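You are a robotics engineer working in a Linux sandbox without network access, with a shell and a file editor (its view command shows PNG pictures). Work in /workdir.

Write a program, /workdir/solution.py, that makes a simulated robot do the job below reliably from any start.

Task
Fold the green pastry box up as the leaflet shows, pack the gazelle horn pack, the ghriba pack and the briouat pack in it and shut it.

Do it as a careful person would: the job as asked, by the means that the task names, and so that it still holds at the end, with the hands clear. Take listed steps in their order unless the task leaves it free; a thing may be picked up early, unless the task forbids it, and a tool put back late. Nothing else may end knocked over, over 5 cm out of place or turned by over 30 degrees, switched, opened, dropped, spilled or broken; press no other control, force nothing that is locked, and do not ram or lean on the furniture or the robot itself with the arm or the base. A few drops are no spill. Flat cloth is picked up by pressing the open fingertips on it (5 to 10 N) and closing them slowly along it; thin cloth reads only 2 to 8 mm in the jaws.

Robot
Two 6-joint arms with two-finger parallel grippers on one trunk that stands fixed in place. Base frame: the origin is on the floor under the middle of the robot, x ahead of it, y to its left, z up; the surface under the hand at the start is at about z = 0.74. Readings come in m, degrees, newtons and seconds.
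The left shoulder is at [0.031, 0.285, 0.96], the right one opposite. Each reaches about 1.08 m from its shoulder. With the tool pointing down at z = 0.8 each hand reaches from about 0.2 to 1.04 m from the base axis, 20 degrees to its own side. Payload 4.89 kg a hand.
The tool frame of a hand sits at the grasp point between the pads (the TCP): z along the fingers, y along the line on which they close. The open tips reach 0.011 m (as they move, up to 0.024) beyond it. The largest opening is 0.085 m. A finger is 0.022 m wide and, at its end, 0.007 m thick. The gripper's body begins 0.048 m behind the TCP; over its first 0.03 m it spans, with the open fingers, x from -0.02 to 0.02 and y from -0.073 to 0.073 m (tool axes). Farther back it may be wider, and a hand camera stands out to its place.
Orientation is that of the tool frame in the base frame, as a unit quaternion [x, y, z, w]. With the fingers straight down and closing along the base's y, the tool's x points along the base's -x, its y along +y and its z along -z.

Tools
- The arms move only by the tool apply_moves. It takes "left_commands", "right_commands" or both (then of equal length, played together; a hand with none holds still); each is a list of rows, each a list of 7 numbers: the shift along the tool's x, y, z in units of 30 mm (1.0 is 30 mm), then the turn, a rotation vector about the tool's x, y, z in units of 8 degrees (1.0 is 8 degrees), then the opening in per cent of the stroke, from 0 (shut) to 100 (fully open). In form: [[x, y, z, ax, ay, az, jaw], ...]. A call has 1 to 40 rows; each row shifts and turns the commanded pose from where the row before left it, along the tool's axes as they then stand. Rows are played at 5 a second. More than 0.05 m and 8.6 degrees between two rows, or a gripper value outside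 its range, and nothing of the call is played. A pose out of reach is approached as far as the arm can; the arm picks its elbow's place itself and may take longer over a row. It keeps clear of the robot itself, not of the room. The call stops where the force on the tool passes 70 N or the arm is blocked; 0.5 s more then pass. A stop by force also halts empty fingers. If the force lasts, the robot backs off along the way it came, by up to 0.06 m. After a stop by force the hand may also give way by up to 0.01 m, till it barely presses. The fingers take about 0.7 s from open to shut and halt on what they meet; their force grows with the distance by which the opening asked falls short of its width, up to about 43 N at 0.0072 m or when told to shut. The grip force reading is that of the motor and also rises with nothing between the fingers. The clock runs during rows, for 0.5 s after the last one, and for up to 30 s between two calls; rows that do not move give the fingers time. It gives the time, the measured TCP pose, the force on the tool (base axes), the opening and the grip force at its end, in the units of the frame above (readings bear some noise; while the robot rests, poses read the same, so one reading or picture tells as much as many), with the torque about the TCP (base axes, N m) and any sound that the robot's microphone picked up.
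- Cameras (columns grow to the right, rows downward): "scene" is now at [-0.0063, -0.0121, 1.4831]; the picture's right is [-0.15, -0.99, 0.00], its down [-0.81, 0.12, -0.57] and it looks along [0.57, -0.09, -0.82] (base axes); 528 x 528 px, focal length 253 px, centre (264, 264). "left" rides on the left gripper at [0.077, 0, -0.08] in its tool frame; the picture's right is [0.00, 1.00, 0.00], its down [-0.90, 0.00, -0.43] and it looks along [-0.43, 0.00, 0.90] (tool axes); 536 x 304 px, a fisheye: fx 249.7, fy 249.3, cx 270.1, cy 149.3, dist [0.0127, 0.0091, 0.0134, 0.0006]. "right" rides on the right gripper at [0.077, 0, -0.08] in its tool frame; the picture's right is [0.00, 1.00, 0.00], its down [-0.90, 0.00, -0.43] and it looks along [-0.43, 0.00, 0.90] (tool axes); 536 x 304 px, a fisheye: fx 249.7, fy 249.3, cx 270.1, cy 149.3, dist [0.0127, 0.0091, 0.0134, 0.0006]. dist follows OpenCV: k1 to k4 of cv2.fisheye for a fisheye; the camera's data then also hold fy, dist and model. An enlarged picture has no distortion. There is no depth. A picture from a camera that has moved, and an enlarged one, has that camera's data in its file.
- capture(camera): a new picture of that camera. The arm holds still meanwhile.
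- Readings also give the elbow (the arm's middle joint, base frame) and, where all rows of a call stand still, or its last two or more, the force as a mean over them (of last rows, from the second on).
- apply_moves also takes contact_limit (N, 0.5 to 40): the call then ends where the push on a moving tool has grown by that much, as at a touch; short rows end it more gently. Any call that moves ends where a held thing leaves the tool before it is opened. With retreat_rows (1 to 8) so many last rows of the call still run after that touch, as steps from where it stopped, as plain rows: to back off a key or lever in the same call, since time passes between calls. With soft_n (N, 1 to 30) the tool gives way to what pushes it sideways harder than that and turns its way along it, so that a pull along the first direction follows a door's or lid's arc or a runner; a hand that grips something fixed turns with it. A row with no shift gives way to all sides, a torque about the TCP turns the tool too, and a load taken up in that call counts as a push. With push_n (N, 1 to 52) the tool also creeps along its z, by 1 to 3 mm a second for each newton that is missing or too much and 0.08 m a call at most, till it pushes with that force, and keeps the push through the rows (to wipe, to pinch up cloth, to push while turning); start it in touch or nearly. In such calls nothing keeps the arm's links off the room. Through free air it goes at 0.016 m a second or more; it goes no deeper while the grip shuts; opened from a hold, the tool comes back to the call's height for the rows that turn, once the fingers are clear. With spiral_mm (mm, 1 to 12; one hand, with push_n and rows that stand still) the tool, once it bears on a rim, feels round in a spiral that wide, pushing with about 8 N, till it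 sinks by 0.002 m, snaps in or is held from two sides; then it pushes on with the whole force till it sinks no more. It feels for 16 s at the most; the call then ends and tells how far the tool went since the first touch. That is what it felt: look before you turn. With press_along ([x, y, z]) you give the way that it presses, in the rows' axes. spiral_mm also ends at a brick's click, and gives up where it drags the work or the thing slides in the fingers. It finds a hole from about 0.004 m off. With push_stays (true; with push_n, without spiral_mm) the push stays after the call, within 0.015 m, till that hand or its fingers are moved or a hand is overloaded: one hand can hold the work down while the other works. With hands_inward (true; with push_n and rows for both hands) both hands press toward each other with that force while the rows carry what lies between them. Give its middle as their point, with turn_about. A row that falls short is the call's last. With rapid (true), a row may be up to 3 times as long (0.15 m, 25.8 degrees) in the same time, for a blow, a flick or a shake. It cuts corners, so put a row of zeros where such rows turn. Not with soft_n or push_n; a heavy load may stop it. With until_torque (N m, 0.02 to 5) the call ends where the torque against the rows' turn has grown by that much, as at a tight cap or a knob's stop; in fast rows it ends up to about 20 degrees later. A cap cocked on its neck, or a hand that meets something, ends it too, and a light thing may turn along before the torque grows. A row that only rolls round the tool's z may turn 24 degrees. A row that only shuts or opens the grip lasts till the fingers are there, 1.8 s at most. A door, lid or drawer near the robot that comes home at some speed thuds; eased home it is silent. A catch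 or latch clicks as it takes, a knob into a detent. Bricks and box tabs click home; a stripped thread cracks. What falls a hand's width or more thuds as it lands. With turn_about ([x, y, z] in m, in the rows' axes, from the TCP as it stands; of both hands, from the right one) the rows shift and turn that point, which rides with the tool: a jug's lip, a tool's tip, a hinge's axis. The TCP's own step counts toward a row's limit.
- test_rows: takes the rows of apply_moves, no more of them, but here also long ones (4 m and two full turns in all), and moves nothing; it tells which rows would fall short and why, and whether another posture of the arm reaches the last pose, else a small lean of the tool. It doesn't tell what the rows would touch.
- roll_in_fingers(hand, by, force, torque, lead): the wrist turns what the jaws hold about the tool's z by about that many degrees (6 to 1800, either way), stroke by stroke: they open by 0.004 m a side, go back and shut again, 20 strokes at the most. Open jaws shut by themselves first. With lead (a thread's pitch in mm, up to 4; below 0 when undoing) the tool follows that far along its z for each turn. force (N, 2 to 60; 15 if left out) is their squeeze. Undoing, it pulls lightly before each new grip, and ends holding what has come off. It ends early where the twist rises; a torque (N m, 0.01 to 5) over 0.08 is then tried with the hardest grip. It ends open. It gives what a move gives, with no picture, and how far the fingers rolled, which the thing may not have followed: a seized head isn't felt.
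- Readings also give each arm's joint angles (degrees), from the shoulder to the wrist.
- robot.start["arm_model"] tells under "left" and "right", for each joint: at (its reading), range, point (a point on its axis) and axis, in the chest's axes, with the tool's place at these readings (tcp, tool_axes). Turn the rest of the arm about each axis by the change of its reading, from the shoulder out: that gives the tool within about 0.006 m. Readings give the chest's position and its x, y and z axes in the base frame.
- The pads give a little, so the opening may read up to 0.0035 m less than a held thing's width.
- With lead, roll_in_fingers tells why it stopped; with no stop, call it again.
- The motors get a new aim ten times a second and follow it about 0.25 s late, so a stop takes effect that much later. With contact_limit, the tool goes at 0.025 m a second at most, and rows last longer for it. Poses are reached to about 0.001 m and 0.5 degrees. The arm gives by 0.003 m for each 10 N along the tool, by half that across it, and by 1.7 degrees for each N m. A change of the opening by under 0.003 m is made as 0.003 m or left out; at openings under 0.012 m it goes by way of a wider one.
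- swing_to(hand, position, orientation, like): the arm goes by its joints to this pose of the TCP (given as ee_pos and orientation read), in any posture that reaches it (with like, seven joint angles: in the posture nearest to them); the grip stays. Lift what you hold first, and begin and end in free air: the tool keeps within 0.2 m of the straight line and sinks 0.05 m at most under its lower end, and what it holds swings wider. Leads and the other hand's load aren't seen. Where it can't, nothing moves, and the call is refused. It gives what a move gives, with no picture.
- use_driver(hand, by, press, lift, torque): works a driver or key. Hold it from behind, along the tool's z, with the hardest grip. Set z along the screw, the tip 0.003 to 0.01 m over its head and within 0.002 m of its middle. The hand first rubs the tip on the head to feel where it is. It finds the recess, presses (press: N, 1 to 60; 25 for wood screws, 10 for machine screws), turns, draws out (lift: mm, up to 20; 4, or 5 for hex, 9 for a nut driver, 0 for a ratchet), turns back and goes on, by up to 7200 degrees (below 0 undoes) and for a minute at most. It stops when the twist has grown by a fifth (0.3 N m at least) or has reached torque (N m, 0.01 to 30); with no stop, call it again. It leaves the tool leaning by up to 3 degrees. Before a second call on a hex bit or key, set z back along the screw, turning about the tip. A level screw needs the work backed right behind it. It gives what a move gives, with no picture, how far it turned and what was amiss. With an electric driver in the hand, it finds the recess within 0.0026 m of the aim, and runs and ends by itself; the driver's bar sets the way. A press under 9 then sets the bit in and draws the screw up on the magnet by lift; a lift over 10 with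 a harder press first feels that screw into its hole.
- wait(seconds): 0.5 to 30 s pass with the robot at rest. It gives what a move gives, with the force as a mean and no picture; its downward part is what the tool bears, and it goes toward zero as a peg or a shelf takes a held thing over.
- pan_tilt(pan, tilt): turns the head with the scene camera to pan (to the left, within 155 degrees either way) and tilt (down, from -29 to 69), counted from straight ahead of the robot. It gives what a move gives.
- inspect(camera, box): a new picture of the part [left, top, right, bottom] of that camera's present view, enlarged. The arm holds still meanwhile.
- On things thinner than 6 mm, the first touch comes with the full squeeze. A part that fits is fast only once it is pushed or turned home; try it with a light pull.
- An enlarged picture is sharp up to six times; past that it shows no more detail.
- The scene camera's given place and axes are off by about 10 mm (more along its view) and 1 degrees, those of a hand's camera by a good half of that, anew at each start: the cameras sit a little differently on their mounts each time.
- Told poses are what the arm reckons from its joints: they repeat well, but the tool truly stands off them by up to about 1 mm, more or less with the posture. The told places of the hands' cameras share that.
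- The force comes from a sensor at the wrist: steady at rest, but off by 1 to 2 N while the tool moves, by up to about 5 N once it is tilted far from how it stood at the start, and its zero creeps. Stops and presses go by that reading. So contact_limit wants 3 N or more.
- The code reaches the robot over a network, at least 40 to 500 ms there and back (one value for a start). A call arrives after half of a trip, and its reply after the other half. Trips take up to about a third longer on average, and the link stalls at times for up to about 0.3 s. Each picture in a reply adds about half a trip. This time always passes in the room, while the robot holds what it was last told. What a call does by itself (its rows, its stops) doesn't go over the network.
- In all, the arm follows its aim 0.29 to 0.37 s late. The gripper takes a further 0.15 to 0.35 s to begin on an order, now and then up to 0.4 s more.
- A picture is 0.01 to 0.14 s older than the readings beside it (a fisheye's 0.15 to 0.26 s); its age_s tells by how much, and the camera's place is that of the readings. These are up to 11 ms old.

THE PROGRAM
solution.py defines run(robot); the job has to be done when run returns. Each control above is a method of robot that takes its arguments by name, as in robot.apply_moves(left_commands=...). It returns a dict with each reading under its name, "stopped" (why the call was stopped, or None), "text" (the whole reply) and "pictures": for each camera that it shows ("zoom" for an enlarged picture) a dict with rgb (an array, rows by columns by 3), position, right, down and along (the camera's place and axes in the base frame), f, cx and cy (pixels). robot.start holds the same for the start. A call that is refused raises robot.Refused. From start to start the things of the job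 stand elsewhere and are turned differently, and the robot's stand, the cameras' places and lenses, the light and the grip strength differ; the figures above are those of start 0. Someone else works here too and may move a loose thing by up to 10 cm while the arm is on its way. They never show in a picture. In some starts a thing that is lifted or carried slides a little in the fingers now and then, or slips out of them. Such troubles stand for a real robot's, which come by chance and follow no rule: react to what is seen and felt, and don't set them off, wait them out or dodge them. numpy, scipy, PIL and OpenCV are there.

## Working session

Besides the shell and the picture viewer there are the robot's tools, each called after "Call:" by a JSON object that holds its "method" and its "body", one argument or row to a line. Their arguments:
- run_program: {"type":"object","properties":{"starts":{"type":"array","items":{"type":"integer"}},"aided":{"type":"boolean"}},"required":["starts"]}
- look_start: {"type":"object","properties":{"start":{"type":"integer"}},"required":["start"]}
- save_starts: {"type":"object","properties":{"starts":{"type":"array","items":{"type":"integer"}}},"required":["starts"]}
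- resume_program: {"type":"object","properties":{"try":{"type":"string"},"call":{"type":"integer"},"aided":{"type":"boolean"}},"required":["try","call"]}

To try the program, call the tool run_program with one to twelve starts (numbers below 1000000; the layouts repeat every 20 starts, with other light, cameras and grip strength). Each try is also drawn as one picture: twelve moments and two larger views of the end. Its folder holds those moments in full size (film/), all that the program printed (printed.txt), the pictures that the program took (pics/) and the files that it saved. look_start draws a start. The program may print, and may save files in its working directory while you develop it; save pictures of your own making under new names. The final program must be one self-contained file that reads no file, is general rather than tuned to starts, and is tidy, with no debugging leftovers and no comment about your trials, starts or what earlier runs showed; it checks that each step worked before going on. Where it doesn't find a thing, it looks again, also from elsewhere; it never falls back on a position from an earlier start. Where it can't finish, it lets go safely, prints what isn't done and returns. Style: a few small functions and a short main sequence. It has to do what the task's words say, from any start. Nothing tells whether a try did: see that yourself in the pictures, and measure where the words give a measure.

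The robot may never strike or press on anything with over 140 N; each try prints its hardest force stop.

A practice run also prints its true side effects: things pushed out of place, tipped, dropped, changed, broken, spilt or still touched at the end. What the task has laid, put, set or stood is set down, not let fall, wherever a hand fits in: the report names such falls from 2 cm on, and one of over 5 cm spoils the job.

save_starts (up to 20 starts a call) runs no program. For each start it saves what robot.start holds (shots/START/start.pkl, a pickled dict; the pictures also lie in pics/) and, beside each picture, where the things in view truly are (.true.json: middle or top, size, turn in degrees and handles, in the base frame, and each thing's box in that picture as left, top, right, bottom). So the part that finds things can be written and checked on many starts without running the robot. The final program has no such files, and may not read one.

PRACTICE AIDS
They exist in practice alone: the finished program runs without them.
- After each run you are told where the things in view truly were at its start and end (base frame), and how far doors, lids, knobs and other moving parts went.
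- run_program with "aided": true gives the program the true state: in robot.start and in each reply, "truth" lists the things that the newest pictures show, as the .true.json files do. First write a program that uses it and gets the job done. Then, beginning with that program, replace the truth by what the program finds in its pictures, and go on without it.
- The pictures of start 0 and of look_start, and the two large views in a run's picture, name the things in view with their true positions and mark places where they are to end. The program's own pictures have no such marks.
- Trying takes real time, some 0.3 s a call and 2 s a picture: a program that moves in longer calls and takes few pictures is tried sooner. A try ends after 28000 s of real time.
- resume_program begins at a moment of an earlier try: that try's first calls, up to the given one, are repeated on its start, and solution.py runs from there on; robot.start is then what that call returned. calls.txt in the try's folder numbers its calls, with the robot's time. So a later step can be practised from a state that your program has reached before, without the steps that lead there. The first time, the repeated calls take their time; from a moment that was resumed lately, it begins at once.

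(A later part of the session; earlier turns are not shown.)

```bash
cd /workdir; cat sight.py
```

```text
from core import *
import cv2
from scipy.optimize import least_squares
from scipy.ndimage import gaussian_filter1d

TABLE = 740.
HALF_CARD = 1.5
PACK = (45, 91, 19)
TRAY = 5


def both_halves(half):
    return half + [(-x, y) for x, y in reversed(half)]


def box_panels():
    """The flat blank: for each panel its parent, a point on its crease, the way out from it, and its outline."""
    panels = {
        'floor': (None, (0, 0), (1, 0), both_halves([(98.3, -59), (98.3, 59)])),
        'front': ('floor', (0, -59), (0, -1), both_halves([(95, -59), (95, -112), (11, -112), (8, -104), (.1, -101)])),
        'back': ('floor', (0, 59), (0, 1), both_halves([(95, 59), (95, 112)])),
        'lid': ('back', (0, 112), (0, 1), both_halves([(87, 112), (87, 226.6)])),
        'flap': ('lid', (0, 226.6), (0, 1), both_halves([(83, 226.6), (83, 254), (80.5, 263.5), (73.5, 270.5), (64, 273)]))}
    ear = [(95, 61.5), (149, 61.5), (149, 94.5), (122, 108.5), (95, 110)]
    for s in (1, -1):
        for name, parent, crease, outline in (
                ('front ear', 'front', 95, [(x, -y) for x, y in ear]),
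                ('back ear', 'back', 95, ear),
                ('wing', 'lid', 87, [(87, 114), (97, 116), (106, 122), (120, 141), (131, 163), (131, 204.3), (87, 219.5)]),
                ('outer', 'floor', 98.3, [(98.3, -60.5), (151.3, -60.5), (151.3, 60.5), (98.3, 60.5)]),
                ('rim', ('outer', s), 151.3, [(151.3, -56), (158.1, -56), (158.1, 56), (151.3, 56)]),
                ('inner', ('rim', s), 158.1, [(158.1, -56), (209.3, -53), (209.3, 53), (158.1, 56)])):
            panels[name, s] = (parent, (crease * s, 0), (s, 0), [(x * s, y) for x, y in outline])
    return panels


PANELS = box_panels()
NAMES = list(PANELS)
GOLD_FRAME = both_halves([(78.9, 118.3), (78.9, 220.3)])


class Blank:
    """The flat blank as a map of panel numbers, and points along the edges of its panels."""

    def __init__(self, spacing=5):
        self.map = np.full((1000, 1000), -1, np.int16)
        outlines = [(i, np.array(panel[3], float), False) for i, panel in enumerate(PANELS.values())]
        for i, corners, _ in outlines:
            cv2.fillPoly(self.map, [np.int32(np.round((corners + (250, 150)) * 2))], i)
        marks = []
        for i, corners, printed in outlines + [(NAMES.index('lid'), np.array(GOLD_FRAME), True)]:
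            sense = np.sign(cv2.contourArea(np.float32(corners), oriented=True))
            for a, b in zip(corners, np.roll(corners, -1, 0)):
                length = np.linalg.norm(b - a)
                normal = sense * np.array([b[1] - a[1], a[0] - b[0], 0]) / length
                marks += [([*(a + t * (b - a)), 0], normal, i, printed)
                          for t in np.linspace(0, 1, int(length / spacing) + 1)[1:-1]]
        self.points, self.normals, self.panel, self.printed = map(np.array, zip(*marks))
        self.cut = self.panel_at(self.points + 3.5 * self.normals) < 0

    def panel_at(self, points):
        x, y = np.clip(np.round((points[:, :2] + (250, 150)) * 2), 0, 999).astype(int).T
        return self.map[y, x]


BLANK = Blank()


class Box(Frame):
    """Where the box stands, and how far each crease is folded."""

    def __init__(self, values):
        self.values = {**dict.fromkeys(NAMES, 0.), **values}
        super().__init__(self['x'], self['y'], self['yaw'])

    def __getitem__(self, name):
        return self.values[name]

    def changed(self, values):
        return Box({**self.values, **dict(values)})

    def placings(self):
        """Rotation and shift of each panel, from the flat blank to the base frame."""
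        placed = {None: (self.R, self.o + HALF_CARD * UP)}
        for name, (parent, crease, out, _) in PANELS.items():
            (R, t), crease = placed[parent], np.array([*crease, 0])
            fold = rot((out[1], -out[0], 0), self[name])
            placed[name] = R @ fold, t + R @ (crease - fold @ crease)
        return tuple(np.array([placed[name][i] for name in NAMES]) for i in (0, 1))

    def place(self, points, panel):
        R, t = self.placings()
        return np.einsum('nij,nj->ni', R[panel], points) + t[panel]

    def outlines(self):
        return [np.array(p[3]) @ R[:, :2].T + t for p, R, t in zip(PANELS.values(), *self.placings())]

    def first_hit(self, eye, points, own):
        """How far along each ray from the eye another panel than its own is first met; the point is at 1."""
        first = np.full(len(points), np.inf)
        for i, (R, t) in enumerate(zip(*self.placings())):
            start, way = (eye - t) @ R, (points - eye) @ R
            far = -start[2] / np.where(abs(way[:, 2]) < 1e-6, 1e-6, way[:, 2])
            met = (far > 0) & (own != i) & (BLANK.panel_at(start + far[:, None] * way) == i)
            first[met] = np.minimum(first, far)[met]
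        return first


def unit(v):
    return v / np.maximum(np.linalg.norm(v, axis=-1, keepdims=True), 1e-9)


class View:
    """A picture, with its camera's pose put right by `error` (shift and turn in the camera's axes)."""

    def __init__(self, picture, error):
        self.picture, self.rgb = picture, np.float32(picture['rgb'])
        red, green, blue = np.moveaxis(self.rgb, -1, 0)
        self.green, self.tan = (green - red) / (green + red + 30), (red - blue) / (red + blue + 30)
        self.correct(error)

    def correct(self, error):
        axes = np.column_stack([self.picture[k] for k in ('right', 'down', 'along')])
        self.eye = np.array(self.picture['position']) * 1000 + axes @ error[:3]
        self.axes = axes @ Rotation.from_rotvec(error[3:], degrees=True).as_matrix()

    def project(self, points):
        p, seen = self.picture, (points - self.eye) @ self.axes
        across, depth = seen[..., :2], seen[..., 2:]
        if p.get('model') == 'fisheye':
            angle = np.arctan2(np.linalg.norm(across, axis=-1, keepdims=True), depth)
            flat = unit(across) * angle * np.polyval([*p['dist'][::-1], 1], angle ** 2)
        else:
            flat = across / np.maximum(depth, 1)
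        return flat * (p['f'], p.get('fy', p['f'])) + (p['cx'], p['cy'])

    def sample(self, image, pixels):
        return cv2.remap(image, np.float32(pixels - .5), None, cv2.INTER_LINEAR, borderMode=cv2.BORDER_REPLICATE)

    def shows(self, pixels, margin=3):
        return np.all((pixels > margin) & (pixels < np.array(self.green.shape[::-1]) - margin), axis=-1)


class Edges:
    """The edges that a view ought to show of the box, and where it does show them, within `reach` mm.

    Against the background an edge is a fall in green; a raw cut that faces the camera is a tan line.
    """

    def __init__(self, view, box, reach):
        R, _ = box.placings()
        face, out = R[BLANK.panel, :, 2], np.einsum('nij,nj->ni', R[BLANK.panel], BLANK.normals)
        middle = box.place(BLANK.points, BLANK.panel)
        ray, along = unit(middle - view.eye), np.cross(face, out)
        facing, cut_facing = -np.sum(ray * face, 1), -np.sum(ray * out, 1)
        side = np.sign(facing)[:, None]
        tan_cut = BLANK.cut & (cut_facing > .45) & (middle[:, 2] > TABLE + 10)
        points = BLANK.points + side * HALF_CARD * UP * ~tan_cut[:, None]
        corner, beyond = box.place(points, BLANK.panel), side * unit(np.cross(ray, along))
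        ahead = 1 - 4 / np.linalg.norm(corner - view.eye, axis=1)
        hidden = np.any([box.first_hit(view.eye, corner + k * beyond, BLANK.panel) < ahead for k in (-2, 2)], 0)
        bare = np.isinf(box.first_hit(view.eye, corner + 4 * beyond, -1)) & (abs(facing) > .15)
        line, pixels = tan_cut | (BLANK.printed & (facing < -.25)), view.project(corner)
        keep = (line | bare & ~BLANK.printed) & ~hidden & view.shows(pixels)
        self.view, self.points, self.panel, self.line = view, points[keep], BLANK.panel[keep], line[keep]
        tangent = view.project((corner + along)[keep]) - pixels[keep]
        step = view.project((corner + beyond)[keep]) - pixels[keep]
        self.normal = unit(step - unit(tangent) * np.sum(step * unit(tangent), 1, keepdims=True))
        self.scale = np.sum(step * self.normal, 1)
        self.measure(pixels[keep], tangent, reach)

    def measure(self, pixels, tangent, reach):
        offsets = np.arange(-reach - 4, reach + 4.1, .5)
        across = pixels[:, None] + offsets[:, None] * (self.normal * self.scale[:, None])[:, None]
        green, tan = (np.mean([self.view.sample(image, across + t * tangent[:, None]) for t in np.linspace(-3, 3, 5)], 0)
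                      for image in (self.view.green, self.view.tan))
        strength = np.where(self.line[:, None], -100 * gaussian_filter1d(tan, 2.5, axis=1, order=2),
                            -55 * gaussian_filter1d(green, 2, axis=1, order=1))
        self.evidence = np.clip(strength[:, len(offsets) // 2], 0, 1) - .3
        peaks = np.where((strength >= np.roll(strength, 1, 1)) & (strength > np.roll(strength, -1, 1)), strength, 0)
        best = 8 + np.argmax((np.minimum(peaks, .8 + .2 * peaks) * (1 - .4 * (offsets / reach) ** 2))[:, 8:-8], 1)
        rows = np.arange(len(best))
        before, peak, after = (strength[rows, best + k] for k in (-1, 0, 1))
        offset = offsets[best] + .25 * np.clip((after - before) / np.maximum(2 * peak - before - after, 1e-6), -2, 2)
        self.found = peaks[rows, best] > .35
        self.target = pixels + self.normal * (self.scale * offset)[:, None]

    def misses(self, box):
        off = self.view.project(box.place(self.points, self.panel)) - self.target
        return (np.sum(off * self.normal, 1) / self.scale)[self.found]


def carried_by(fold, name):
    return name is not None and (name == fold or carried_by(fold, PANELS[name][0]))


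def scan(view, box, fold, angles):
    """The box with this crease at the angle that the view bears out best."""
    moved = np.array([carried_by(fold, name) for name in NAMES])

    def evidence(trial):
        edges = Edges(view, trial, 1)
        return edges.evidence[moved[edges.panel]].sum()
    return max((box.changed({fold: angle}) for angle in angles), key=evidence)


def fit(view, box, folds=(), reaches=(12, 6, 3)):
    """The box's place, and the angles of these creases, that bring its edges onto those in the view."""
    names = ['x', 'y', 'yaw', *folds]
    prior = np.array([box[n] for n in names])
    for reach in reaches:
        edges = Edges(view, box, reach)
        values = least_squares(lambda v: np.r_[edges.misses(box.changed(zip(names, v))), (v - prior) / 10],
                               [box[n] for n in names], loss='cauchy', f_scale=reach / 4, diff_step=1e-5, max_nfev=8).x
        box = box.changed(zip(names, values))
    return box


def calibrate(views, box):
    """From views of the flat blank by all cameras: where the blank truly lies, and each camera's mounting error."""
    cameras = sorted({camera for camera, _ in views})
    spread = np.tile([8., 8., 8., .8, .8, .8], len(cameras))
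    edges = [Edges(view, fit(view, box, reaches=(25, 15, 8, 4)), 5) for _, view in views]

    def unpack(v):
        errors = dict(zip(cameras, v[3:].reshape(-1, 6)))
        for camera, view in views:
            view.correct(errors[camera])
        return box.changed(zip(('x', 'y', 'yaw'), v)), errors

    def misses(v):
        placed = unpack(v)[0]
        return np.concatenate([e.misses(placed) for e in edges] + [2 * v[3:] / spread])

    values = np.r_[box['x'], box['y'], box['yaw'], 0 * spread]
    for tolerance in (5, 1, .7):
        values = least_squares(misses, values, loss='soft_l1' if tolerance > 1 else 'cauchy', f_scale=tolerance, x_scale='jac', max_nfev=60).x
        placed, errors = unpack(values)
        edges = [Edges(view, placed, 3) for _, view in views]
    return placed, errors


def agreement(view, box):
    """The share of the box's edges that the view shows where they ought to be."""
    found = Edges(view, box, 2).found
    return found.sum() / max(len(found), 60)


class Top:
    """What a view shows of a level plane, as from straight above: rows run along x, columns along y."""

    def __init__(self, view, centre, size, step, height=0):
        self.x, self.y = (c + np.arange(-(s // (2 * step)), s // (2 * step) + 1) * step for c, s in zip(centre, size))
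        x, y = np.meshgrid(self.x, self.y, indexing='ij')
        self.step, self.points = step, np.stack([x, y, np.full(x.shape, TABLE + height)], -1)
        pixels = view.project(self.points)
        self.rgb, self.green, self.tan = (view.sample(image, pixels) for image in (view.rgb, view.green, view.tan))
        self.shown = view.shows(pixels) & (self.rgb.sum(-1) > 60)
        self.green -= np.percentile(self.green[self.shown], 30) if self.shown.any() else 0
        self.plain = self.shown & (self.green < .06)
        self.tan -= np.median(self.tan[self.plain]) if self.plain.any() else 0

    def paint(self, polygons):
        mask = np.zeros(self.shown.shape, np.uint8)
        for polygon in polygons:
            cells = (polygon[:, 1::-1] - (self.y[0], self.x[0])) / self.step
            cv2.fillPoly(mask, [np.int32(np.round(cells * 16))], 1, shift=4)
        return mask

    def clearance(self, blocked):
        return cv2.distanceTransform(np.uint8(~blocked), cv2.DIST_L2, 5) * self.step


def search(view, box, centre, size, turns):
    """The box moved to where its silhouette covers most green, anywhere in this area and turned by one of these."""
    top, frame = Top(view, centre, size, 4), Top(view, box.o, (900, 900), 4)
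    green = np.float32(np.clip(top.green / .12, 0, 1) - .5) * top.shown
    best = (-np.inf, box)
    for turn in turns:
        turned = box.changed({'yaw': wrap(box.yaw + turn)})
        shadow = frame.paint([view.eye + (p - view.eye) * (TABLE - view.eye[2]) / (p[:, 2:] - view.eye[2])
                              for p in turned.outlines()])
        kernel = np.float32(2 * shadow) - cv2.dilate(shadow, np.ones((11, 11), np.uint8))
        score = cv2.filter2D(green, -1, kernel, borderType=cv2.BORDER_CONSTANT)
        i, j = np.unravel_index(score.argmax(), score.shape)
        if score[i, j] > best[0]:
            best = score[i, j], turned.changed({'x': top.x[i], 'y': top.y[j]})
    return best[1]


class Table:
    """Where the table's top is bare or bears only loose things, its front edge, and the foot of the leaflet."""

    def __init__(self, view):
        self.top = top = Top(view, (660, 0), (840, 1400), 4)
        middle = top.plain & (abs(top.points[..., 0] - 620) < 110) & (abs(top.points[..., 1]) < 500)
        light = top.rgb.sum(-1) / np.median(top.rgb.sum(-1)[middle])
        floor = cv2.blur(top.tan - np.median(top.tan[middle]), (3, 3)) > .035
        ahead = top.plain & (abs(top.points[..., 1]) < 400)
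        share = (floor & ahead).sum(1) / np.maximum(ahead.sum(1), 1)
        self.edge = top.x[np.argmax(np.cumsum(share - .5))] + 20
        white = cv2.erode(np.uint8((light > 1.5) & ahead & (top.points[..., 0] > self.edge + 300)), np.ones((5, 5), np.uint8))
        rows = np.flatnonzero(white.sum(1) >= 3)
        self.foot = top.x[rows[0]] - 16 if len(rows) else self.edge + 400
        band = (top.x > self.edge + 30) & (top.x < self.edge + 300)
        beside = np.mean(floor[band] | ~top.shown[band], 0) - .6
        half = len(top.y) // 2
        self.right = top.y[np.argmax(np.cumsum(beside[:half]))]
        self.left = top.y[-1 - np.argmax(np.cumsum(beside[:half:-1]))]

    def inside(self, points, margin):
        x, y = points[..., 0], points[..., 1]
        back = np.where(abs(y) < 340, self.foot, self.edge + 600)
        return (x > self.edge + margin) & (x < back - margin) & (y > self.right + margin) & (y < self.left - margin)


def pack_scores(top, yaws):
    """For each place, how well a pack's gold tray fits there, and at which of these turns."""
    warm = np.float32(np.clip((top.tan - .02) / .05, 0, 1) * top.shown)
    cells = np.arange(-(66 // top.step), 66 // top.step + 1) * top.step
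    x, y = np.meshgrid(cells, cells, indexing='ij')
    scores = []
    for yaw in yaws:
        c, s, _ = heading(yaw)
        beyond = np.maximum(abs(x * c + y * s) - PACK[1] / 2, abs(y * c - x * s) - PACK[0] / 2)
        within, near = (np.clip((edge - beyond) / 3 + .5, 0, 1) for edge in (1, 10))
        kernel = within / within.sum() - .7 * (near - within) / (near - within).sum()
        scores.append(cv2.filter2D(warm, -1, np.float32(kernel), borderType=cv2.BORDER_CONSTANT))
    return np.max(scores, 0), np.asarray(yaws)[np.argmax(scores, 0)]


def spot_packs(top, allowed):
    """Frames, with x along their length, of all that looks like a pack."""
    scores, yaws = pack_scores(top, np.arange(0, 180, 10))
    scores[~allowed] = 0
    packs = []
    while scores.max() > .45:
        at = np.unravel_index(scores.argmax(), scores.shape)
        packs.append(Frame(*top.points[at][:2], yaws[at]))
        scores[np.linalg.norm(top.points - top.points[at], axis=-1) < 45] = 0
    return packs


def fit_pack(view, near, height=0, within=30):
    """The exact frame of a pack that lies about `near`, its foot at `height`; None if there is none."""
    for step, reach, turns in ((3, within, np.arange(-90, 90, 6)), (1, 6, np.arange(-6, 7))):
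        top = Top(view, near.o, [2 * reach + 170] * 2, step, height + TRAY)
        scores, yaws = pack_scores(top, near.yaw + turns)
        scores[np.linalg.norm(top.points[..., :2] - near.o[:2], axis=-1) > reach] = 0
        at = np.unravel_index(scores.argmax(), scores.shape)
        near = Frame(*top.points[at][:2], yaws[at])
    return near if scores.max() > .55 else None


def pack_looks(view, pack):
    """How much the pastries in this pack look like each kind: pale horns, dark rounds or orange triangles."""
    top = Top(view, pack.o, (200, 200), 2, 12)
    along, across, _ = np.moveaxis((top.points - pack.o) @ pack.R, -1, 0)
    inside = (abs(along) < 34) & (abs(across) < 15)
    light = np.median(top.rgb.sum(-1)[inside]) / np.median(top.rgb.sum(-1)[top.plain])
    tan = np.median(top.tan[inside])
    return light, tan
```

```bash
cd /workdir; cat steps.py
```

```text
from dev import *
FACE=(-11,0,0)
def mirror(s,b): return b if s>0 else 180-b
def hold(a,hand,f,p,R,newtons=30,gap=70,height=880):
    a.travel(height,**{hand:f.pose((p[0],p[1],17),R,gap)})
    a.press(hand,-UP,newtons,11)
def let_go(a,hand,length=60):
    a.withdraw(hand,-length*a.aim[hand].R[:,2]*.5+UP*length*.5)
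def against(f,hinge,out,into,radius,angle,R):
    t=np.radians(angle); out,into=np.asarray(out,float),np.asarray(into,float)
    u,n=out*np.cos(t)+into*np.sin(t),into*np.cos(t)-out*np.sin(t)
    return f.pose(hinge+radius*u-(1.5+11*abs(n@R[:,0])+6.5*abs(n@R[:,1]))*n,R)
def prise(a,hand,f,edge,side,length,newtons,angle,extra=0):
    out=f.R@heading(side); R=attitude(side)
    a.travel(830,**{hand:f.pose(np.array([*edge,6])+6*heading(side),R,0,FACE)})
    a.shift(hand,-7*UP,step=8)
    a.press(hand,-out,newtons,12)
    at=a.aim[hand]; log('preload',a.force(hand)@out,f.local(a.tip(hand,FACE)))
    a.go(hand,*[at.moved((length*np.sin(t)+1.5)*UP-(length*(1-np.cos(t))+extra)*out) for t in np.radians(np.linspace(0,angle,5)[1:])],step=45)
    held=a.force(hand)@out
    a.withdraw(hand,out*(15+length*.3))
    return held
def fold_front(a,hand,f,x,peak,lean=30):
    R=attitude(-90,lean,-90); h=np.array([x,-59,1.5])
    path=[against(f,h,(0,-1,0),UP,40,t,R) for t in np.linspace(30,peak,13)]
    a.travel(790,**{hand:path[0].moved(f.R@[0,-32,0])})
    a.go(hand,*path,step=12)
def spin(p0,R0,centre0,centre1,turn,t,gap):
    Q=rot('z',turn*t)
    return Pose(centre0+(centre1-centre0)*t+Q@(p0-centre0),Q@R0,gap)
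def carry(a,hand,f,goal,camera,x=45):
    R=attitude(camera)
    a.travel(870,**{hand:f.pose((x,-65,30),R,60)})
    a.go(hand,f.pose((x,-63,22),R,0)); a.go(hand,a.aim[hand]); at=a.aim[hand]; turn=wrap(goal.yaw-f.yaw)
    n=int(max(abs(turn)/6,np.linalg.norm(goal.o-f.o)/20))+1
    a.go(hand,*[spin(at.p,at.R,f.point((0,-4,0)),goal.o,turn,t,0) for t in np.arange(1,n+1)/n])
def drop(a,hand):
    a.jaws(hand,45); a.withdraw(hand,50*UP)
def move_pack(a,hand,t,to):
    c=np.array(t['centre'])*1000; cam=180+(t['yaw']+90-180+90)%180-90
    g=Frame(c[0],c[1],0); R=attitude(cam)
    a.travel(860,**{hand:g.pose((0,0,4),R,75)}); a.jaws(hand,40)
    a.travel(a.aim[hand].p[2]+8,**{hand:Frame(*to,0).pose((0,0,4),attitude(180),40)}); a.jaws(hand,75); a.withdraw(hand,50*UP)
def crease_back(a,f):
    hold(a,'left',f,(0,95),attitude(90,35,90),25)
    at=a.aim['right']; h=f.point((0,59,1.5)); axis=-f.R[:,0]
    grip=f.point((0,-59,1.5))-h; arm=at.p-h-grip
    P=lambda t: Pose(h+rot(axis,t)@grip+rot(axis,t*.35)@arm,rot(axis,t*.35)@at.R,0)
    a.go('right',*[P(t) for t in np.linspace(0,45,7)[1:]]); a.go('right',P(25))
    let_go(a,'left'); a.park('left')
    a.go('right',*[P(t) for t in (15,7,0)]); drop(a,'right')
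def fold_back(a,d,f,peak):
    H,W='right','left'
    hold(a,H,f,(-155,-15),attitude(180,28,180),28,50)
    h=np.array([-25,59,1.5])
    P=lambda t,r: against(f,h,(0,1,0),UP,r,t,attitude(90,np.interp(t,[70,130],[52,28]),90))
    arc=lambda r,t0,t1: [P(t,r) for t in np.linspace(t0,t1,int(abs(t1-t0)/8)+2)]
    a.travel(830,left=P(12,185).moved(f.R@[0,45,0]))
    a.go(W,*arc(185,12,80),*arc(185,80,17),step=30); a.go(W,P(17,128)); a.go(W,*arc(128,17,peak),step=30); d.rep('peak',W,size=300); a.robot.wait(seconds=25); d.rep('peak',W,size=300)
    a.go(W,*arc(128,peak,60)); a.withdraw(W,f.R@[0,60,30]); let_go(a,H); a.park(H,W)
def fold_ear(a,hand,f,s,back,wall,peak):
    e=1 if back else -1; t=np.radians(wall)
    up=np.array([0,e*np.cos(t),np.sin(t)]); into=np.array([0,-e*np.sin(t),np.cos(t)])
    h=np.array([95*s,59*e,1.5])+14*up
    def P(t,r=38):
        R=attitude(mirror(s,-80),40,mirror(s,np.interp(t,[30,130],[10,-30]))) if back else attitude(mirror(s,-105),30,mirror(s,-5))
        return against(f,h,(s,0,0),into,r,t,R)
    a.travel(860,**{hand:P(-25).moved(f.R@[50*s,0,0])})
    a.go(hand,*[P(t) for t in np.linspace(-25,peak,16)],step=15)
    return [P(t) for t in np.linspace(peak,60,6)]+[P(60).moved(f.R@[45*s,0,15])]
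def chain(ow,bend):
    a,b=np.radians([ow,ow+bend]); return np.array([57*np.cos(a)+54*np.cos(b)-111,57*np.sin(a)+54*np.sin(b)])
def prise_side(a,hand,f,s,newtons):
    side=mirror(s,0); out=f.R@heading(side); R=attitude(side)
    a.travel(850,**{hand:f.pose((216*s,0,6),R,0,FACE)})
    a.shift(hand,-7*UP,step=8)
    a.press(hand,-out,newtons,14)
    at=a.aim[hand]; log('preload',a.force(hand)@out,f.local(a.tip(hand,FACE)))
    a.go(hand,*[at.moved((u-1)*out+(z+1.5)*UP) for u,z in [chain(*q) for q in ((7,0),(15,0),(24,0),(33,0),(34,12),(34,25),(34,36),(34,48))]],step=45)
    return out
def finger(f,s,x,z,lean,gap,y=-6):
    """Pose with the inner finger's pad corner at x, z."""
    R=attitude(-90,lean,mirror(s,0)); inward=R[:,1]*(-1 if R[0,1]*s>0 else 1)
    return f.pose(np.array([x*s,y,z])-inward*gap/2,R,gap)
def dwell(a,s): a.reply=a.robot.wait(seconds=s)
def fold_front(a,d,hand,f,x,peak):
    h=np.array([x,-59,1.5])
    P=lambda t: against(f,h,(0,-1,0),UP,np.interp(t,[60,125,peak],[42,47,40]),t,attitude(-90,30,-90))
    a.travel(790,**{hand:P(28).moved(f.R@[0,-32,0])})
    a.go(hand,*[P(t) for t in np.linspace(28,peak,16)],step=12); dwell(a,25); d.rep('FW',hand)
    a.go(hand,*[P(t) for t in np.linspace(peak,70,8)]); a.withdraw(hand,f.R@[0,-25,50])
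def fold_back(a,d,f,peak):
    H,W='right','left'
    hold(a,H,f,(-155,-15),attitude(180,28,180),30,50)
    h=np.array([-40,59,1.5])
    P=lambda t,r: against(f,h,(0,1,0),UP,r,t,attitude(90,np.interp(t,[70,130],[52,28]),90))
    arc=lambda r,t0,t1: [P(t,r) for t in np.linspace(t0,t1,int(abs(t1-t0)/8)+2)]
    a.travel(830,left=P(12,185).moved(f.R@[0,45,0]))
    a.go(W,*arc(185,12,80),*arc(185,80,17),P(17,128),*arc(128,17,135),*arc(128,135,55),step=30); d.rep('b1',W,size=300)
    a.go(W,P(50,47),*arc(47,50,125),*[P(t,r) for t,r in zip(np.linspace(125,peak,5),np.linspace(47,40,5))],step=15); dwell(a,25); d.rep('peak',W,size=300)
    a.go(W,*arc(45,peak,65)); a.withdraw(W,f.R@[0,70,50]); let_go(a,H); a.park(H,W)
def fold_ear(a,hand,f,s,back,wall,peak):
    e=1 if back else -1; t=np.radians(wall)
    up=np.array([0,e*np.cos(t),np.sin(t)]); into=np.array([0,-e*np.sin(t),np.cos(t)])
    h=np.array([95*s,59*e,1.5])+14*up
    def P(t,r=38):
        R=attitude(mirror(s,-80),40,mirror(s,np.interp(t,[30,130],[10,-30]))) if back else attitude(mirror(s,-105),30,mirror(s,-5))
        return against(f,h,(s,0,0),into,r,t,R)
    a.travel(860,**{hand:P(-42).moved(f.R@[50*s,0,0])})
    a.go(hand,*[P(t) for t in np.linspace(-42,peak,18)],step=15); dwell(a,15)
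    a.go(hand,*[P(t) for t in np.linspace(peak,60,6)],P(60).moved(f.R@[45*s,0,15]))
def roll_side(a,d,f,s,H,W):
    K=dict(at=(90*s,0,40),size=130)
    hold(a,H,f,(-30*s,-6),attitude(mirror(s,180),33,mirror(s,180)),25,16); f=d.rep('h',H,pic=False)
    log('held',prise(a,W,f,(209.3*s,0),mirror(s,0),111,8,45,1)); f=d.rep('rel',W,**K)
    c=lambda t:(np.cos(np.radians(t)),np.sin(np.radians(t)))
    A=lambda t: finger(f,s,98.3+95*c(t)[0]+1.5*c(t)[1],1.5+95*c(t)[1]-1.5*c(t)[0],np.interp(t,[40,90],[45,35]),0)
    a.travel(850,**{W:A(4).moved(f.R@[45*s,0,0])})
    a.go(W,*[A(t) for t in np.linspace(4,90,10)],step=15)
    def B(t):
        x,z=97+38*c(t)[0]+3*c(t)[1],57+38*c(t)[1]-3*c(t)[0]
        return finger(f,s,x,z,np.interp(t,[90,170],[35,0]),max(0,104-x) if t>110 else 0)
    t0=90
    for t1 in (150,180,210,230,245,258):
        a.go(W,*[B(t) for t in np.linspace(t0,t1,6)[1:]],step=10); t0=t1; d.rep('B%d'%t1,W,**K); log(a.measured(W).gap,a.reply[W+'_grip_force'],[l for l in a.reply['text'].split('\n') if 'sound' in l or 'click' in l])
        if a.force(W)[2]>25: return
    a.go(W,f.pose((95*s,-6,18),a.aim[W].R,0)); a.go(W,*[a.aim[W]]*3); d.rep('pinch',W,**K); log(a.measured(W).gap,a.reply['text'][-300:])
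    a.jaws(W,35); a.withdraw(W,70*UP); a.park(W); d.rep('free',W,**K)
def snd(a): return [l for l in a.reply['text'].split('\n') if 'sound' in l or 'click' in l]
def cs(t): return np.cos(np.radians(t)),np.sin(np.radians(t))
def roll_side(a,d,f,s,H,W):
    K=dict(at=(90*s,0,40),size=130)
    hold(a,H,f,(-18*s,-6),attitude(mirror(s,180),30,mirror(s,180)),25,16)
    log('held',prise(a,W,f,(209.3*s,0),mirror(s,0),111,8,45,1)); f=d.rep('rel',W,**K)
    A=lambda t: finger(f,s,98.3+95*cs(t)[0]+1.5*cs(t)[1],1.5+95*cs(t)[1]-1.5*cs(t)[0],np.interp(t,[40,90],[45,35]),0)
    a.travel(850,**{W:A(4).moved(f.R@[45*s,0,0])})
    def B(t):
        r=np.interp(t,[180,240],[38,50])
        x,z=97+r*cs(t)[0]+3*cs(t)[1],55+r*cs(t)[1]-3*cs(t)[0]
        return finger(f,s,x,z,np.interp(t,[90,170],[35,0]),max(0,105-x) if t>110 else 0)
    a.go(W,*[A(t) for t in np.linspace(4,90,10)],*[B(t) for t in np.linspace(90,240,21)],finger(f,s,71,9,0,34),step=12); d.rep('B',W,**K)
    try: a.go(W,f.pose((93*s,-6,9),attitude(-90),20))
    except Trouble as e: log(e)
    log(snd(a))
    try: a.go(W,f.pose((95*s,-6,9),attitude(-90),0))
    except Trouble as e: log(e)
    log(snd(a)); a.jaws(W,0); d.rep('pinch',W,**K); log(a.measured(W).gap,snd(a))
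    a.jaws(W,30); a.withdraw(W,70*UP); let_go(a,H); a.park(H,W); return d.rep('free',W,**K)
def lid_point(x,s,wall=86,off=0):
    c,n=cs(wall); return np.array([x,59+s*c-off*n,1.5+s*n+off*c])
def fold_wing(a,d,f,s,H,W,peak=150):
    a.travel(1010,**{H:f.pose(lid_point(-25*s,225),attitude(mirror(s,180),15,mirror(s,180)),50)})
    a.go(H,f.pose(lid_point(-10*s,152),attitude(mirror(s,180),15,mirror(s,180)),50)); a.jaws(H,0); f=d.rep('grip',H,at=(0,30,100),size=200)
    h=lid_point(87*s,122); into=lid_point(0,0,off=1)-lid_point(0,0)
    P=lambda t: against(f,h,(s,0,0),into,30,t,attitude(mirror(s,-80),40,mirror(s,np.interp(t,[30,130],[10,-30]))))
    a.travel(900,**{W:P(-30).moved(f.R@[50*s,0,0])})
    a.go(W,*[P(t) for t in np.linspace(-30,peak,18)],step=15); dwell(a,15); d.rep('wing',W,at=(0,30,100),size=200)
    a.go(W,*[P(t) for t in np.linspace(peak,60,6)],P(60).moved(f.R@[45*s,0,15]))
    a.jaws(H,45); a.withdraw(H,-75*a.aim[H].R[:,2]); a.travel(1000,**{H:Pose((500,430*SIDE[H],1000),attitude(180),45)}); a.park(H,W); return d.rep('free',at=(0,30,100),size=200)
def roll_side(a,d,f,s,H,W):
    K=dict(at=(90*s,0,40),size=130); out=f.R@[s,0,0]; a.clicks=0
    hold(a,H,f,(-18*s,-6),attitude(mirror(s,180),30,mirror(s,180)),32,16)
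    log('held',prise(a,W,f,(209.3*s,0),mirror(s,0),111,8,45,1)); f=d.rep('rel',W,**K)
    A=lambda t: finger(f,s,98.3+95*cs(t)[0]+1.5*cs(t)[1],1.5+95*cs(t)[1]-1.5*cs(t)[0],np.interp(t,[40,90],[45,35]),0,0)
    a.travel(850,**{W:A(4).moved(f.R@[45*s,0,0])})
    def B(t):
        r=np.interp(t,[180,240],[38,50])
        x,z=97+r*cs(t)[0]+3*cs(t)[1],55+r*cs(t)[1]-3*cs(t)[0]
        return finger(f,s,x,z,np.interp(t,[90,170],[35,0]),max(0,108-x) if t>110 else 0,0)
    a.go(W,*[A(t) for t in np.linspace(4,90,10)],*[B(t) for t in np.linspace(90,240,21)],finger(f,s,73,10,0,36,0),step=12); d.rep('B',W,**K)
    a.press(W,out,10,14); d.rep('in',W,**K); log(a.clicks)
    a.press(W,out,4,5); a.settle(W); a.shift(W,-4*UP,step=2); d.rep('down',W,**K); log(a.clicks)
    a.go(W,a.aim[W].moved(-6*out),a.aim[W].moved(-6*out+62*UP),step=20); d.rep('up',W,**K); log(a.clicks)
    a.go(W,f.pose((95*s,0,62),attitude(-90),0)); a.press(W,-UP,15,12); dwell(a,10); d.rep('top',W,**K); log(a.clicks)
    a.withdraw(W,40*UP); let_go(a,H); a.park(H,W); return d.rep('free',W,**K)
def lid_point(x,s,wall=88,off=0):
    c,n=cs(wall); return np.array([x,59+s*c-off*n,1.5+s*n+off*c])
def fold_flap(a,d,f,W,peak):
    K=dict(at=(0,30,100),size=200); s=-SIDE[W]
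    h=lid_point(0,167.6)
    def P(t,r=8,gap=0):
        R=attitude(mirror(s,0),t+2*0,-90); return f.pose(h-r*R[:,2],R,gap)
    a.travel(1000,**{W:P(0,60,45)}); a.go(W,P(0,8,45)); a.jaws(W,0); d.rep('grip',W,**K)
    for t0,t1 in ((0,30),(30,60),(60,peak)):
        a.go(W,*[P(t) for t in np.linspace(t0,t1,6)[1:]]); d.rep('flap',W,**K)
    a.go(W,*[P(t) for t in np.linspace(peak,50,6)[1:]]); a.jaws(W,30); a.go(W,P(50,70,30)); a.travel(1000,**{W:Pose((500,430*SIDE[W],1000),attitude(180),45)}); a.park(W); return d.rep('free',**K)
def roll_side(a,d,f,s,H,W):
    K=dict(at=(90*s,0,40),size=130); out=f.R@[s,0,0]; a.clicks=0
    hold(a,H,f,(-18*s,-6),attitude(mirror(s,180),30,mirror(s,180)),30,16)
    log('held',prise(a,W,f,(209.3*s,0),mirror(s,0),111,8,45,1)); f=d.rep('rel',W,**K)
    A=lambda t: finger(f,s,98.3+95*cs(t)[0]+1.5*cs(t)[1],1.5+95*cs(t)[1]-1.5*cs(t)[0],np.interp(t,[40,90],[45,35]),0,0)
    a.travel(850,**{W:A(4).moved(f.R@[45*s,0,0])})
    def B(t):
        r=np.interp(t,[180,240],[38,50])
        x,z=97+r*cs(t)[0]+3*cs(t)[1],55+r*cs(t)[1]-3*cs(t)[0]
        return finger(f,s,x,z,np.interp(t,[90,170],[35,0]),max(0,108-x) if t>110 else 0,0)
    a.go(W,*[A(t) for t in np.linspace(4,90,10)],*[B(t) for t in np.linspace(90,240,21)],finger(f,s,73,10,0,36,0),step=12); d.rep('B',W,**K)
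    for k in range(4):
        try:
            if k==0: a.go(W,f.pose((93*s,0,10),attitude(-90),15),step=5); a.jaws(W,15); d.rep('pinch',W,**K); log(a.clicks,a.measured(W).gap,a.reply[W+'_grip_force'])
            a.press(W,out,8,10); d.rep('in',W,**K); log(a.clicks); break
        except Trouble as e: log(e); a.press(H,-UP,30)
    a.press(W,out,3,5); a.settle(W); a.shift(W,-4*UP,step=2); d.rep('down',W,**K); log(a.clicks)
    if a.clicks<2: raise Trouble('no click')
    a.jaws(W,28); a.withdraw(W,62*UP); let_go(a,H); a.park(H,W); return d.rep('free',W,**K)
def crease_side(a,d,f,s,W,tilt=58):
    R=attitude(mirror(s,0),20,mirror(s,180))
    a.travel(870,**{W:f.pose((58*s,-62,45),R,40)})
    a.go(W,f.pose((70*s,-60,16),R,40)); a.jaws(W,0); at=a.aim[W]
    h=f.point((98.3*s,0,1.5)); axis=f.R[:,1]*s
    P=lambda t: Pose(h+rot(axis,t)@(at.p-h),rot(axis,t)@at.R,0)
    a.go(W,*[P(t) for t in np.linspace(0,tilt,9)[1:]]); d.rep('tilt',W,size=250)
    a.go(W,*[P(t) for t in np.linspace(tilt,0,9)[1:]]); a.jaws(W,40); a.withdraw(W,-60*at.R[:,2])
def roll_side(a,d,f,s,H,W):
    K=dict(at=(90*s,0,40),size=130); out=f.R@[s,0,0]; a.clicks=0
    crease_side(a,d,f,s,W); a.park(W); f=d.rep('rel',W,**K)
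    hold(a,H,f,(-18*s,-6),attitude(mirror(s,180),30,mirror(s,180)),30,16)
    A=lambda t: finger(f,s,98.3+95*cs(t)[0]+1.5*cs(t)[1],1.5+95*cs(t)[1]-1.5*cs(t)[0],np.interp(t,[40,90],[45,35]),0,0)
    a.travel(850,**{W:A(6).moved(f.R@[45*s,0,0])})
    def B(t):
        r=np.interp(t,[180,240],[38,50])
        x,z=97+r*cs(t)[0]+3*cs(t)[1],55+r*cs(t)[1]-3*cs(t)[0]
        return finger(f,s,x,z,np.interp(t,[90,170],[35,0]),max(0,108-x) if t>110 else 0,0)
    a.go(W,*[A(t) for t in np.linspace(6,90,10)],*[B(t) for t in np.linspace(90,240,21)],finger(f,s,73,10,0,36,0),step=12); d.rep('B',W,**K)
    for k in range(4):
        try:
            if k==0: a.go(W,f.pose((93*s,0,10),attitude(-90),15),step=5); a.jaws(W,15); d.rep('pinch',W,**K); log(a.clicks,a.measured(W).gap,a.reply[W+'_grip_force'])
            a.press(W,out,8,10); d.rep('in',W,**K); log(a.clicks); break
        except Trouble as e: log(e); a.press(H,-UP,30)
    a.press(W,out,3,5); a.settle(W); a.shift(W,-4*UP,step=2); d.rep('down',W,**K); log(a.clicks)
    if a.clicks<2: raise Trouble('no click')
    a.jaws(W,28); a.withdraw(W,62*UP); let_go(a,H); a.park(H,W); return d.rep('free',W,**K)
def roll_side(a,d,f,s,H,W):
    K=dict(at=(90*s,0,40),size=130); out=f.R@[s,0,0]; a.clicks=0
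    crease_side(a,d,f,s,W); a.park(W); f=d.rep('rel',W,**K)
    hold(a,H,f,(-18*s,-6),attitude(mirror(s,180),30,mirror(s,180)),25,16)
    A=lambda t: finger(f,s,98.3+95*cs(t)[0]+1.5*cs(t)[1],1.5+95*cs(t)[1]-1.5*cs(t)[0],np.interp(t,[40,90],[45,35]),0,0)
    a.travel(850,**{W:A(6).moved(f.R@[45*s,0,0])})
    def B(t):
        r=np.interp(t,[130,180,215,240],[38,28,28,48])
        x,z=97+r*cs(t)[0]+3*cs(t)[1],55+r*cs(t)[1]-3*cs(t)[0]
        return finger(f,s,x,z,np.interp(t,[90,170],[35,0]),max(0,108-x) if t>110 else 0,0)
    a.go(W,*[A(t) for t in np.linspace(6,90,10)],*[B(t) for t in np.linspace(90,220,18)],step=12); dwell(a,12); d.rep('B',W,**K)
    a.go(W,*[B(t) for t in np.linspace(220,240,5)],finger(f,s,73,9,0,36,0),step=12); d.rep('B',W,**K)
    try: a.go(W,f.pose((94*s,0,8),attitude(-90),18),step=5)
    except Trouble as e: log(e)
    for g in (0,12,20):
        try: a.jaws(W,g)
        except Trouble as e: log(e)
    d.rep('pinch',W,**K); log(a.clicks)
    a.go(W,a.aim[W].moved(77*UP),step=15); a.jaws(W,0); a.shift(W,-22*UP); a.press(W,-UP,18,12); d.rep('top',W,**K); log(a.clicks); dwell(a,8)
    if a.clicks<2: raise Trouble('no click')
    a.withdraw(W,40*UP); let_go(a,H); a.park(H,W); return d.rep('free',W,**K)
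def lid_point(x,s,wall=90,off=0):
    c,n=cs(wall); return np.array([x,59+s*c-off*n,1.5+s*n+off*c])
def fold_flap(a,d,f,H,W,peak):
    K=dict(at=(0,30,100),size=200); s=-SIDE[W]
    hold(a,H,f,(-10*s,-20),attitude(mirror(s,180),25,mirror(s,180)),22,0,height=900); f=d.rep('h',H,**K)
    h=lid_point(40*s,167.6)
    def P(t,r=7,gap=0):
        R=attitude(mirror(s,0),t,-90); return f.pose(h-r*R[:,2],R,gap)
    a.travel(1000,**{W:P(0,60,45)}); a.go(W,P(0,7,45)); a.jaws(W,0)
    a.go(W,*[P(t) for t in np.linspace(0,peak,10)[1:]]); dwell(a,12); d.rep('flap',W,**K)
    a.go(W,*[P(t) for t in np.linspace(peak,40,5)[1:]]); a.jaws(W,30); a.go(W,P(40,70,30)); a.travel(1000,**{W:Pose((500,430*SIDE[W],1000),attitude(180),45)}); let_go(a,H); a.park(H,W); return d.rep('free',**K)
def pack(a,d,f,t,x,drop=0):
    c=np.array(t['centre'])*1000; hand='left' if c[1]>0 else 'right'
    cam=180+(t['yaw']+90-180+90)%180-90
    a.travel(860,**{hand:Frame(c[0],c[1],0).pose((0,0,9),attitude(cam,15,cam),75)}); f0=a.robot.wait(seconds=1)[hand+'_ft_force']; log('gap',a.jaws(hand,38))
    R=attitude(-90,15,-90)
    a.travel(850,**{hand:f.pose((x,-75,85),R,38)}); log('weight',np.array(a.robot.wait(seconds=2)[hand+'_ft_force'])*10,np.array(f0)*10)
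    a.go(hand,f.pose((x,4,85),R,38),f.pose((x,4,12.5+drop),R,38),step=20); d.rep('in',hand); a.jaws(hand,50)
    a.go(hand,f.pose((x,4,40),R,50),step=15)
    return hand
def spread(a,f,hand):
    R=attitude(-90,15,-90)
    a.go(hand,f.pose((0,4,40),R,0),f.pose((0,4,11),R,0),step=15); a.go(hand,*[f.pose((0,4,11),R,g) for g in (15,25,33,41)]); a.jaws(hand,30)
def leave(a,f,hand):
    R=attitude(-90,15,-90); a.go(hand,f.pose((f.local(a.tip(hand))[0],-20,90),R,a.aim[hand].gap)); a.park(hand)
def cradle(f,s,fold,flap,x=0,r=31,back=26,gap=None):
    """Rear finger on the lid `back` from the flap's crease, front finger on the flap."""
    yz=lambda t: np.array([0,-np.sin(np.radians(t)),np.cos(np.radians(t))])
    corner=np.array([x,59,54.5])+114.6*yz(fold)
    rear=corner-back*yz(fold)+1.5*yz(fold-90); front=corner+r*yz(fold+flap)+1.5*yz(fold+flap-90)
    v=front-rear; lean=np.degrees(np.arctan2(-v[2],-v[1]))
    return rear,front,lean
def two(f,s,rear,front):
    v=front-rear; lean=np.degrees(np.arctan2(-v[2],-v[1]))
    return f.pose((rear+front)/2,attitude(mirror(s,0),lean,-90),np.linalg.norm(v))
def pack(a,d,f,t,x,drop=0):
    c=np.array(t['centre'])*1000; hand='left' if c[1]>0 else 'right'
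    cam=180+(t['yaw']+90-180+90)%180-90
    a.travel(860,**{hand:Frame(c[0],c[1],0).pose((0,0,9),attitude(cam,15,cam),75)}); log('gap',a.jaws(hand,38))
    R=attitude(-90,15,-90)
    a.travel(850,**{hand:f.pose((-250*SIDE[hand],-75,85),R,38)})
    a.go(hand,f.pose((x,-75,85),R,38))
    a.go(hand,f.pose((x,4,85),R,38),f.pose((x,4,12.5+drop),R,38),step=20); d.rep('in',hand); a.jaws(hand,50)
    a.go(hand,f.pose((x,4,40),R,50),step=15)
    return hand
def yz(t): return np.array([0,-np.sin(np.radians(t)),np.cos(np.radians(t))])
def corner(fold): return np.array([0,59,54.5])+114.6*yz(fold)
def on_lid(fold,back=24): return corner(fold)-back*yz(fold)+1.5*yz(fold-90)
def on_flap(fold,flap,r): return corner(fold)+r*yz(fold+flap)+1.5*yz(fold+flap-90)
def shut(a,d,f,W):
    s=-SIDE[W]; K=dict(at=(0,0,70),size=170)
    def by(tip,side,lean,gap): return f.pose(tip-side*gap/2*yz(90+lean),attitude(mirror(s,0),lean,-90),gap)
    D=lambda t: by(on_flap(np.interp(t,[37,65],[0,4]),t,np.interp(t,[60,105],[34,28])),1,-28,60)
    a.travel(1020,**{W:D(37).moved(30*UP)})
    a.go(W,*[D(t) for t in np.linspace(37,70,5)],step=10); d.rep('D70',W,**K)
    a.go(W,*[D(t) for t in np.linspace(70,105,5)],step=10); d.rep('D105',W,**K)
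    V=lambda t: two(f,s,on_lid(t),on_flap(t,106,28))
    a.go(W,D(105),*[by(on_flap(4,105,28),1,-30,g) for g in (52,44,38)],V(4),step=10); d.rep('V',W,**K)
    for t0,t1 in ((4,25),(25,45),(45,60),(60,71)):
        a.go(W,*[V(t) for t in np.linspace(t0,t1,6)[1:]],step=10); d.rep('V%d'%t1,W,**K)
    g=V(71).gap
    a.go(W,*[by(on_lid(71),-1,32,x) for x in (g+5,g+12,g+20,g+30)]); d.rep('open',W,**K)
    a.go(W,*[by(on_lid(t),-1,l,g+30) for t,l in zip(np.linspace(71,88,6),np.linspace(32,8,6))],step=5); d.rep('down',W,**K)
    a.press(W,-UP,8,10); dwell(a,20); d.rep('press',W,**K); log(a.clicks)
    a.withdraw(W,60*UP); a.park(W); d.rep('free',**K); dwell(a,20); d.rep('later',**K)
def fold_flap(a,d,f,H,W,peak):
    K=dict(at=(0,30,100),size=200); s=-SIDE[W]
    hold(a,H,f,(-15*s,-24),attitude(mirror(s,200),24,mirror(s,225)),22,0,height=900); f=d.rep('h',H,**K)
    h=lid_point(40*s,167.6)
    def P(t,r=7,gap=0):
        R=attitude(mirror(s,0),t,-90); return f.pose(h-r*R[:,2],R,gap)
    a.travel(1000,**{W:P(0,60,45)}); a.go(W,P(0,7,45)); a.jaws(W,0)
    a.go(W,*[P(t) for t in np.linspace(0,peak,10)[1:]]); dwell(a,12); d.rep('flap',W,**K)
    a.go(W,*[P(t) for t in np.linspace(peak,40,5)[1:]]); a.jaws(W,30); a.go(W,P(40,70,30)); a.travel(1000,**{W:Pose((500,430*SIDE[W],1000),attitude(180),45)}); let_go(a,H); a.park(H,W); return d.rep('free',**K)
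def spread(a,f,hand):
    R=attitude(-90,15,-90)
    a.go(hand,f.pose((0,4,40),R,0),f.pose((0,4,11),R,0),step=15); a.go(hand,*[f.pose((0,4,11),R,g) for g in (15,25,31,37)]); a.jaws(hand,25)
def shut(a,d,f,H,W):
    s=-SIDE[W]; K=dict(at=(0,0,70),size=170)
    def by(tip,side,lean,gap): return f.pose(tip-side*gap/2*yz(90+lean),attitude(mirror(s,0),lean,-90),gap)
    D=lambda t: by(on_flap(np.interp(t,[37,65],[0,4]),t,np.interp(t,[60,105],[34,28])),1,-28,60)
    a.travel(1020,**{W:D(37).moved(30*UP)})
    V=lambda t: two(f,s,on_lid(t),on_flap(t,np.interp(t,[35,60],[104,112]),28))
    a.go(W,*[D(t) for t in np.linspace(37,105,9)],*[by(on_flap(4,105,28),1,-30,g) for g in (52,44,38)],*[V(t) for t in np.linspace(4,40,8)],step=10); d.rep('V40',W,**K)
    R=attitude(mirror(s,180),25,90)
    a.travel(800,**{H:f.pose((-230*s,110,30),R,0)}); a.go(H,f.pose((0,110,30),R,0)); a.go(H,f.pose((0,69,30),R,0),step=10); d.rep('stop',H,**K)
    for t0,t1 in ((40,60),(60,71)):
        a.go(W,*[V(t) for t in np.linspace(t0,t1,6)[1:]],step=10); d.rep('V%d'%t1,W,**K)
    g=V(71).gap
    a.go(W,*[by(on_lid(71),-1,32,x) for x in (g+5,g+12,g+20,g+30)]); d.rep('open',W,**K)
    a.go(W,*[by(on_lid(t),-1,l,g+30) for t,l in zip(np.linspace(71,88,6),np.linspace(32,8,6))],step=5); d.rep('down',W,**K)
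    a.press(W,-UP,8,10); dwell(a,20); d.rep('press',W,**K); log(a.clicks)
    a.withdraw(W,60*UP); a.go(H,f.pose((0,110,60),R,0)); a.park(H,W); d.rep('free',**K); dwell(a,20); d.rep('later',**K)
```

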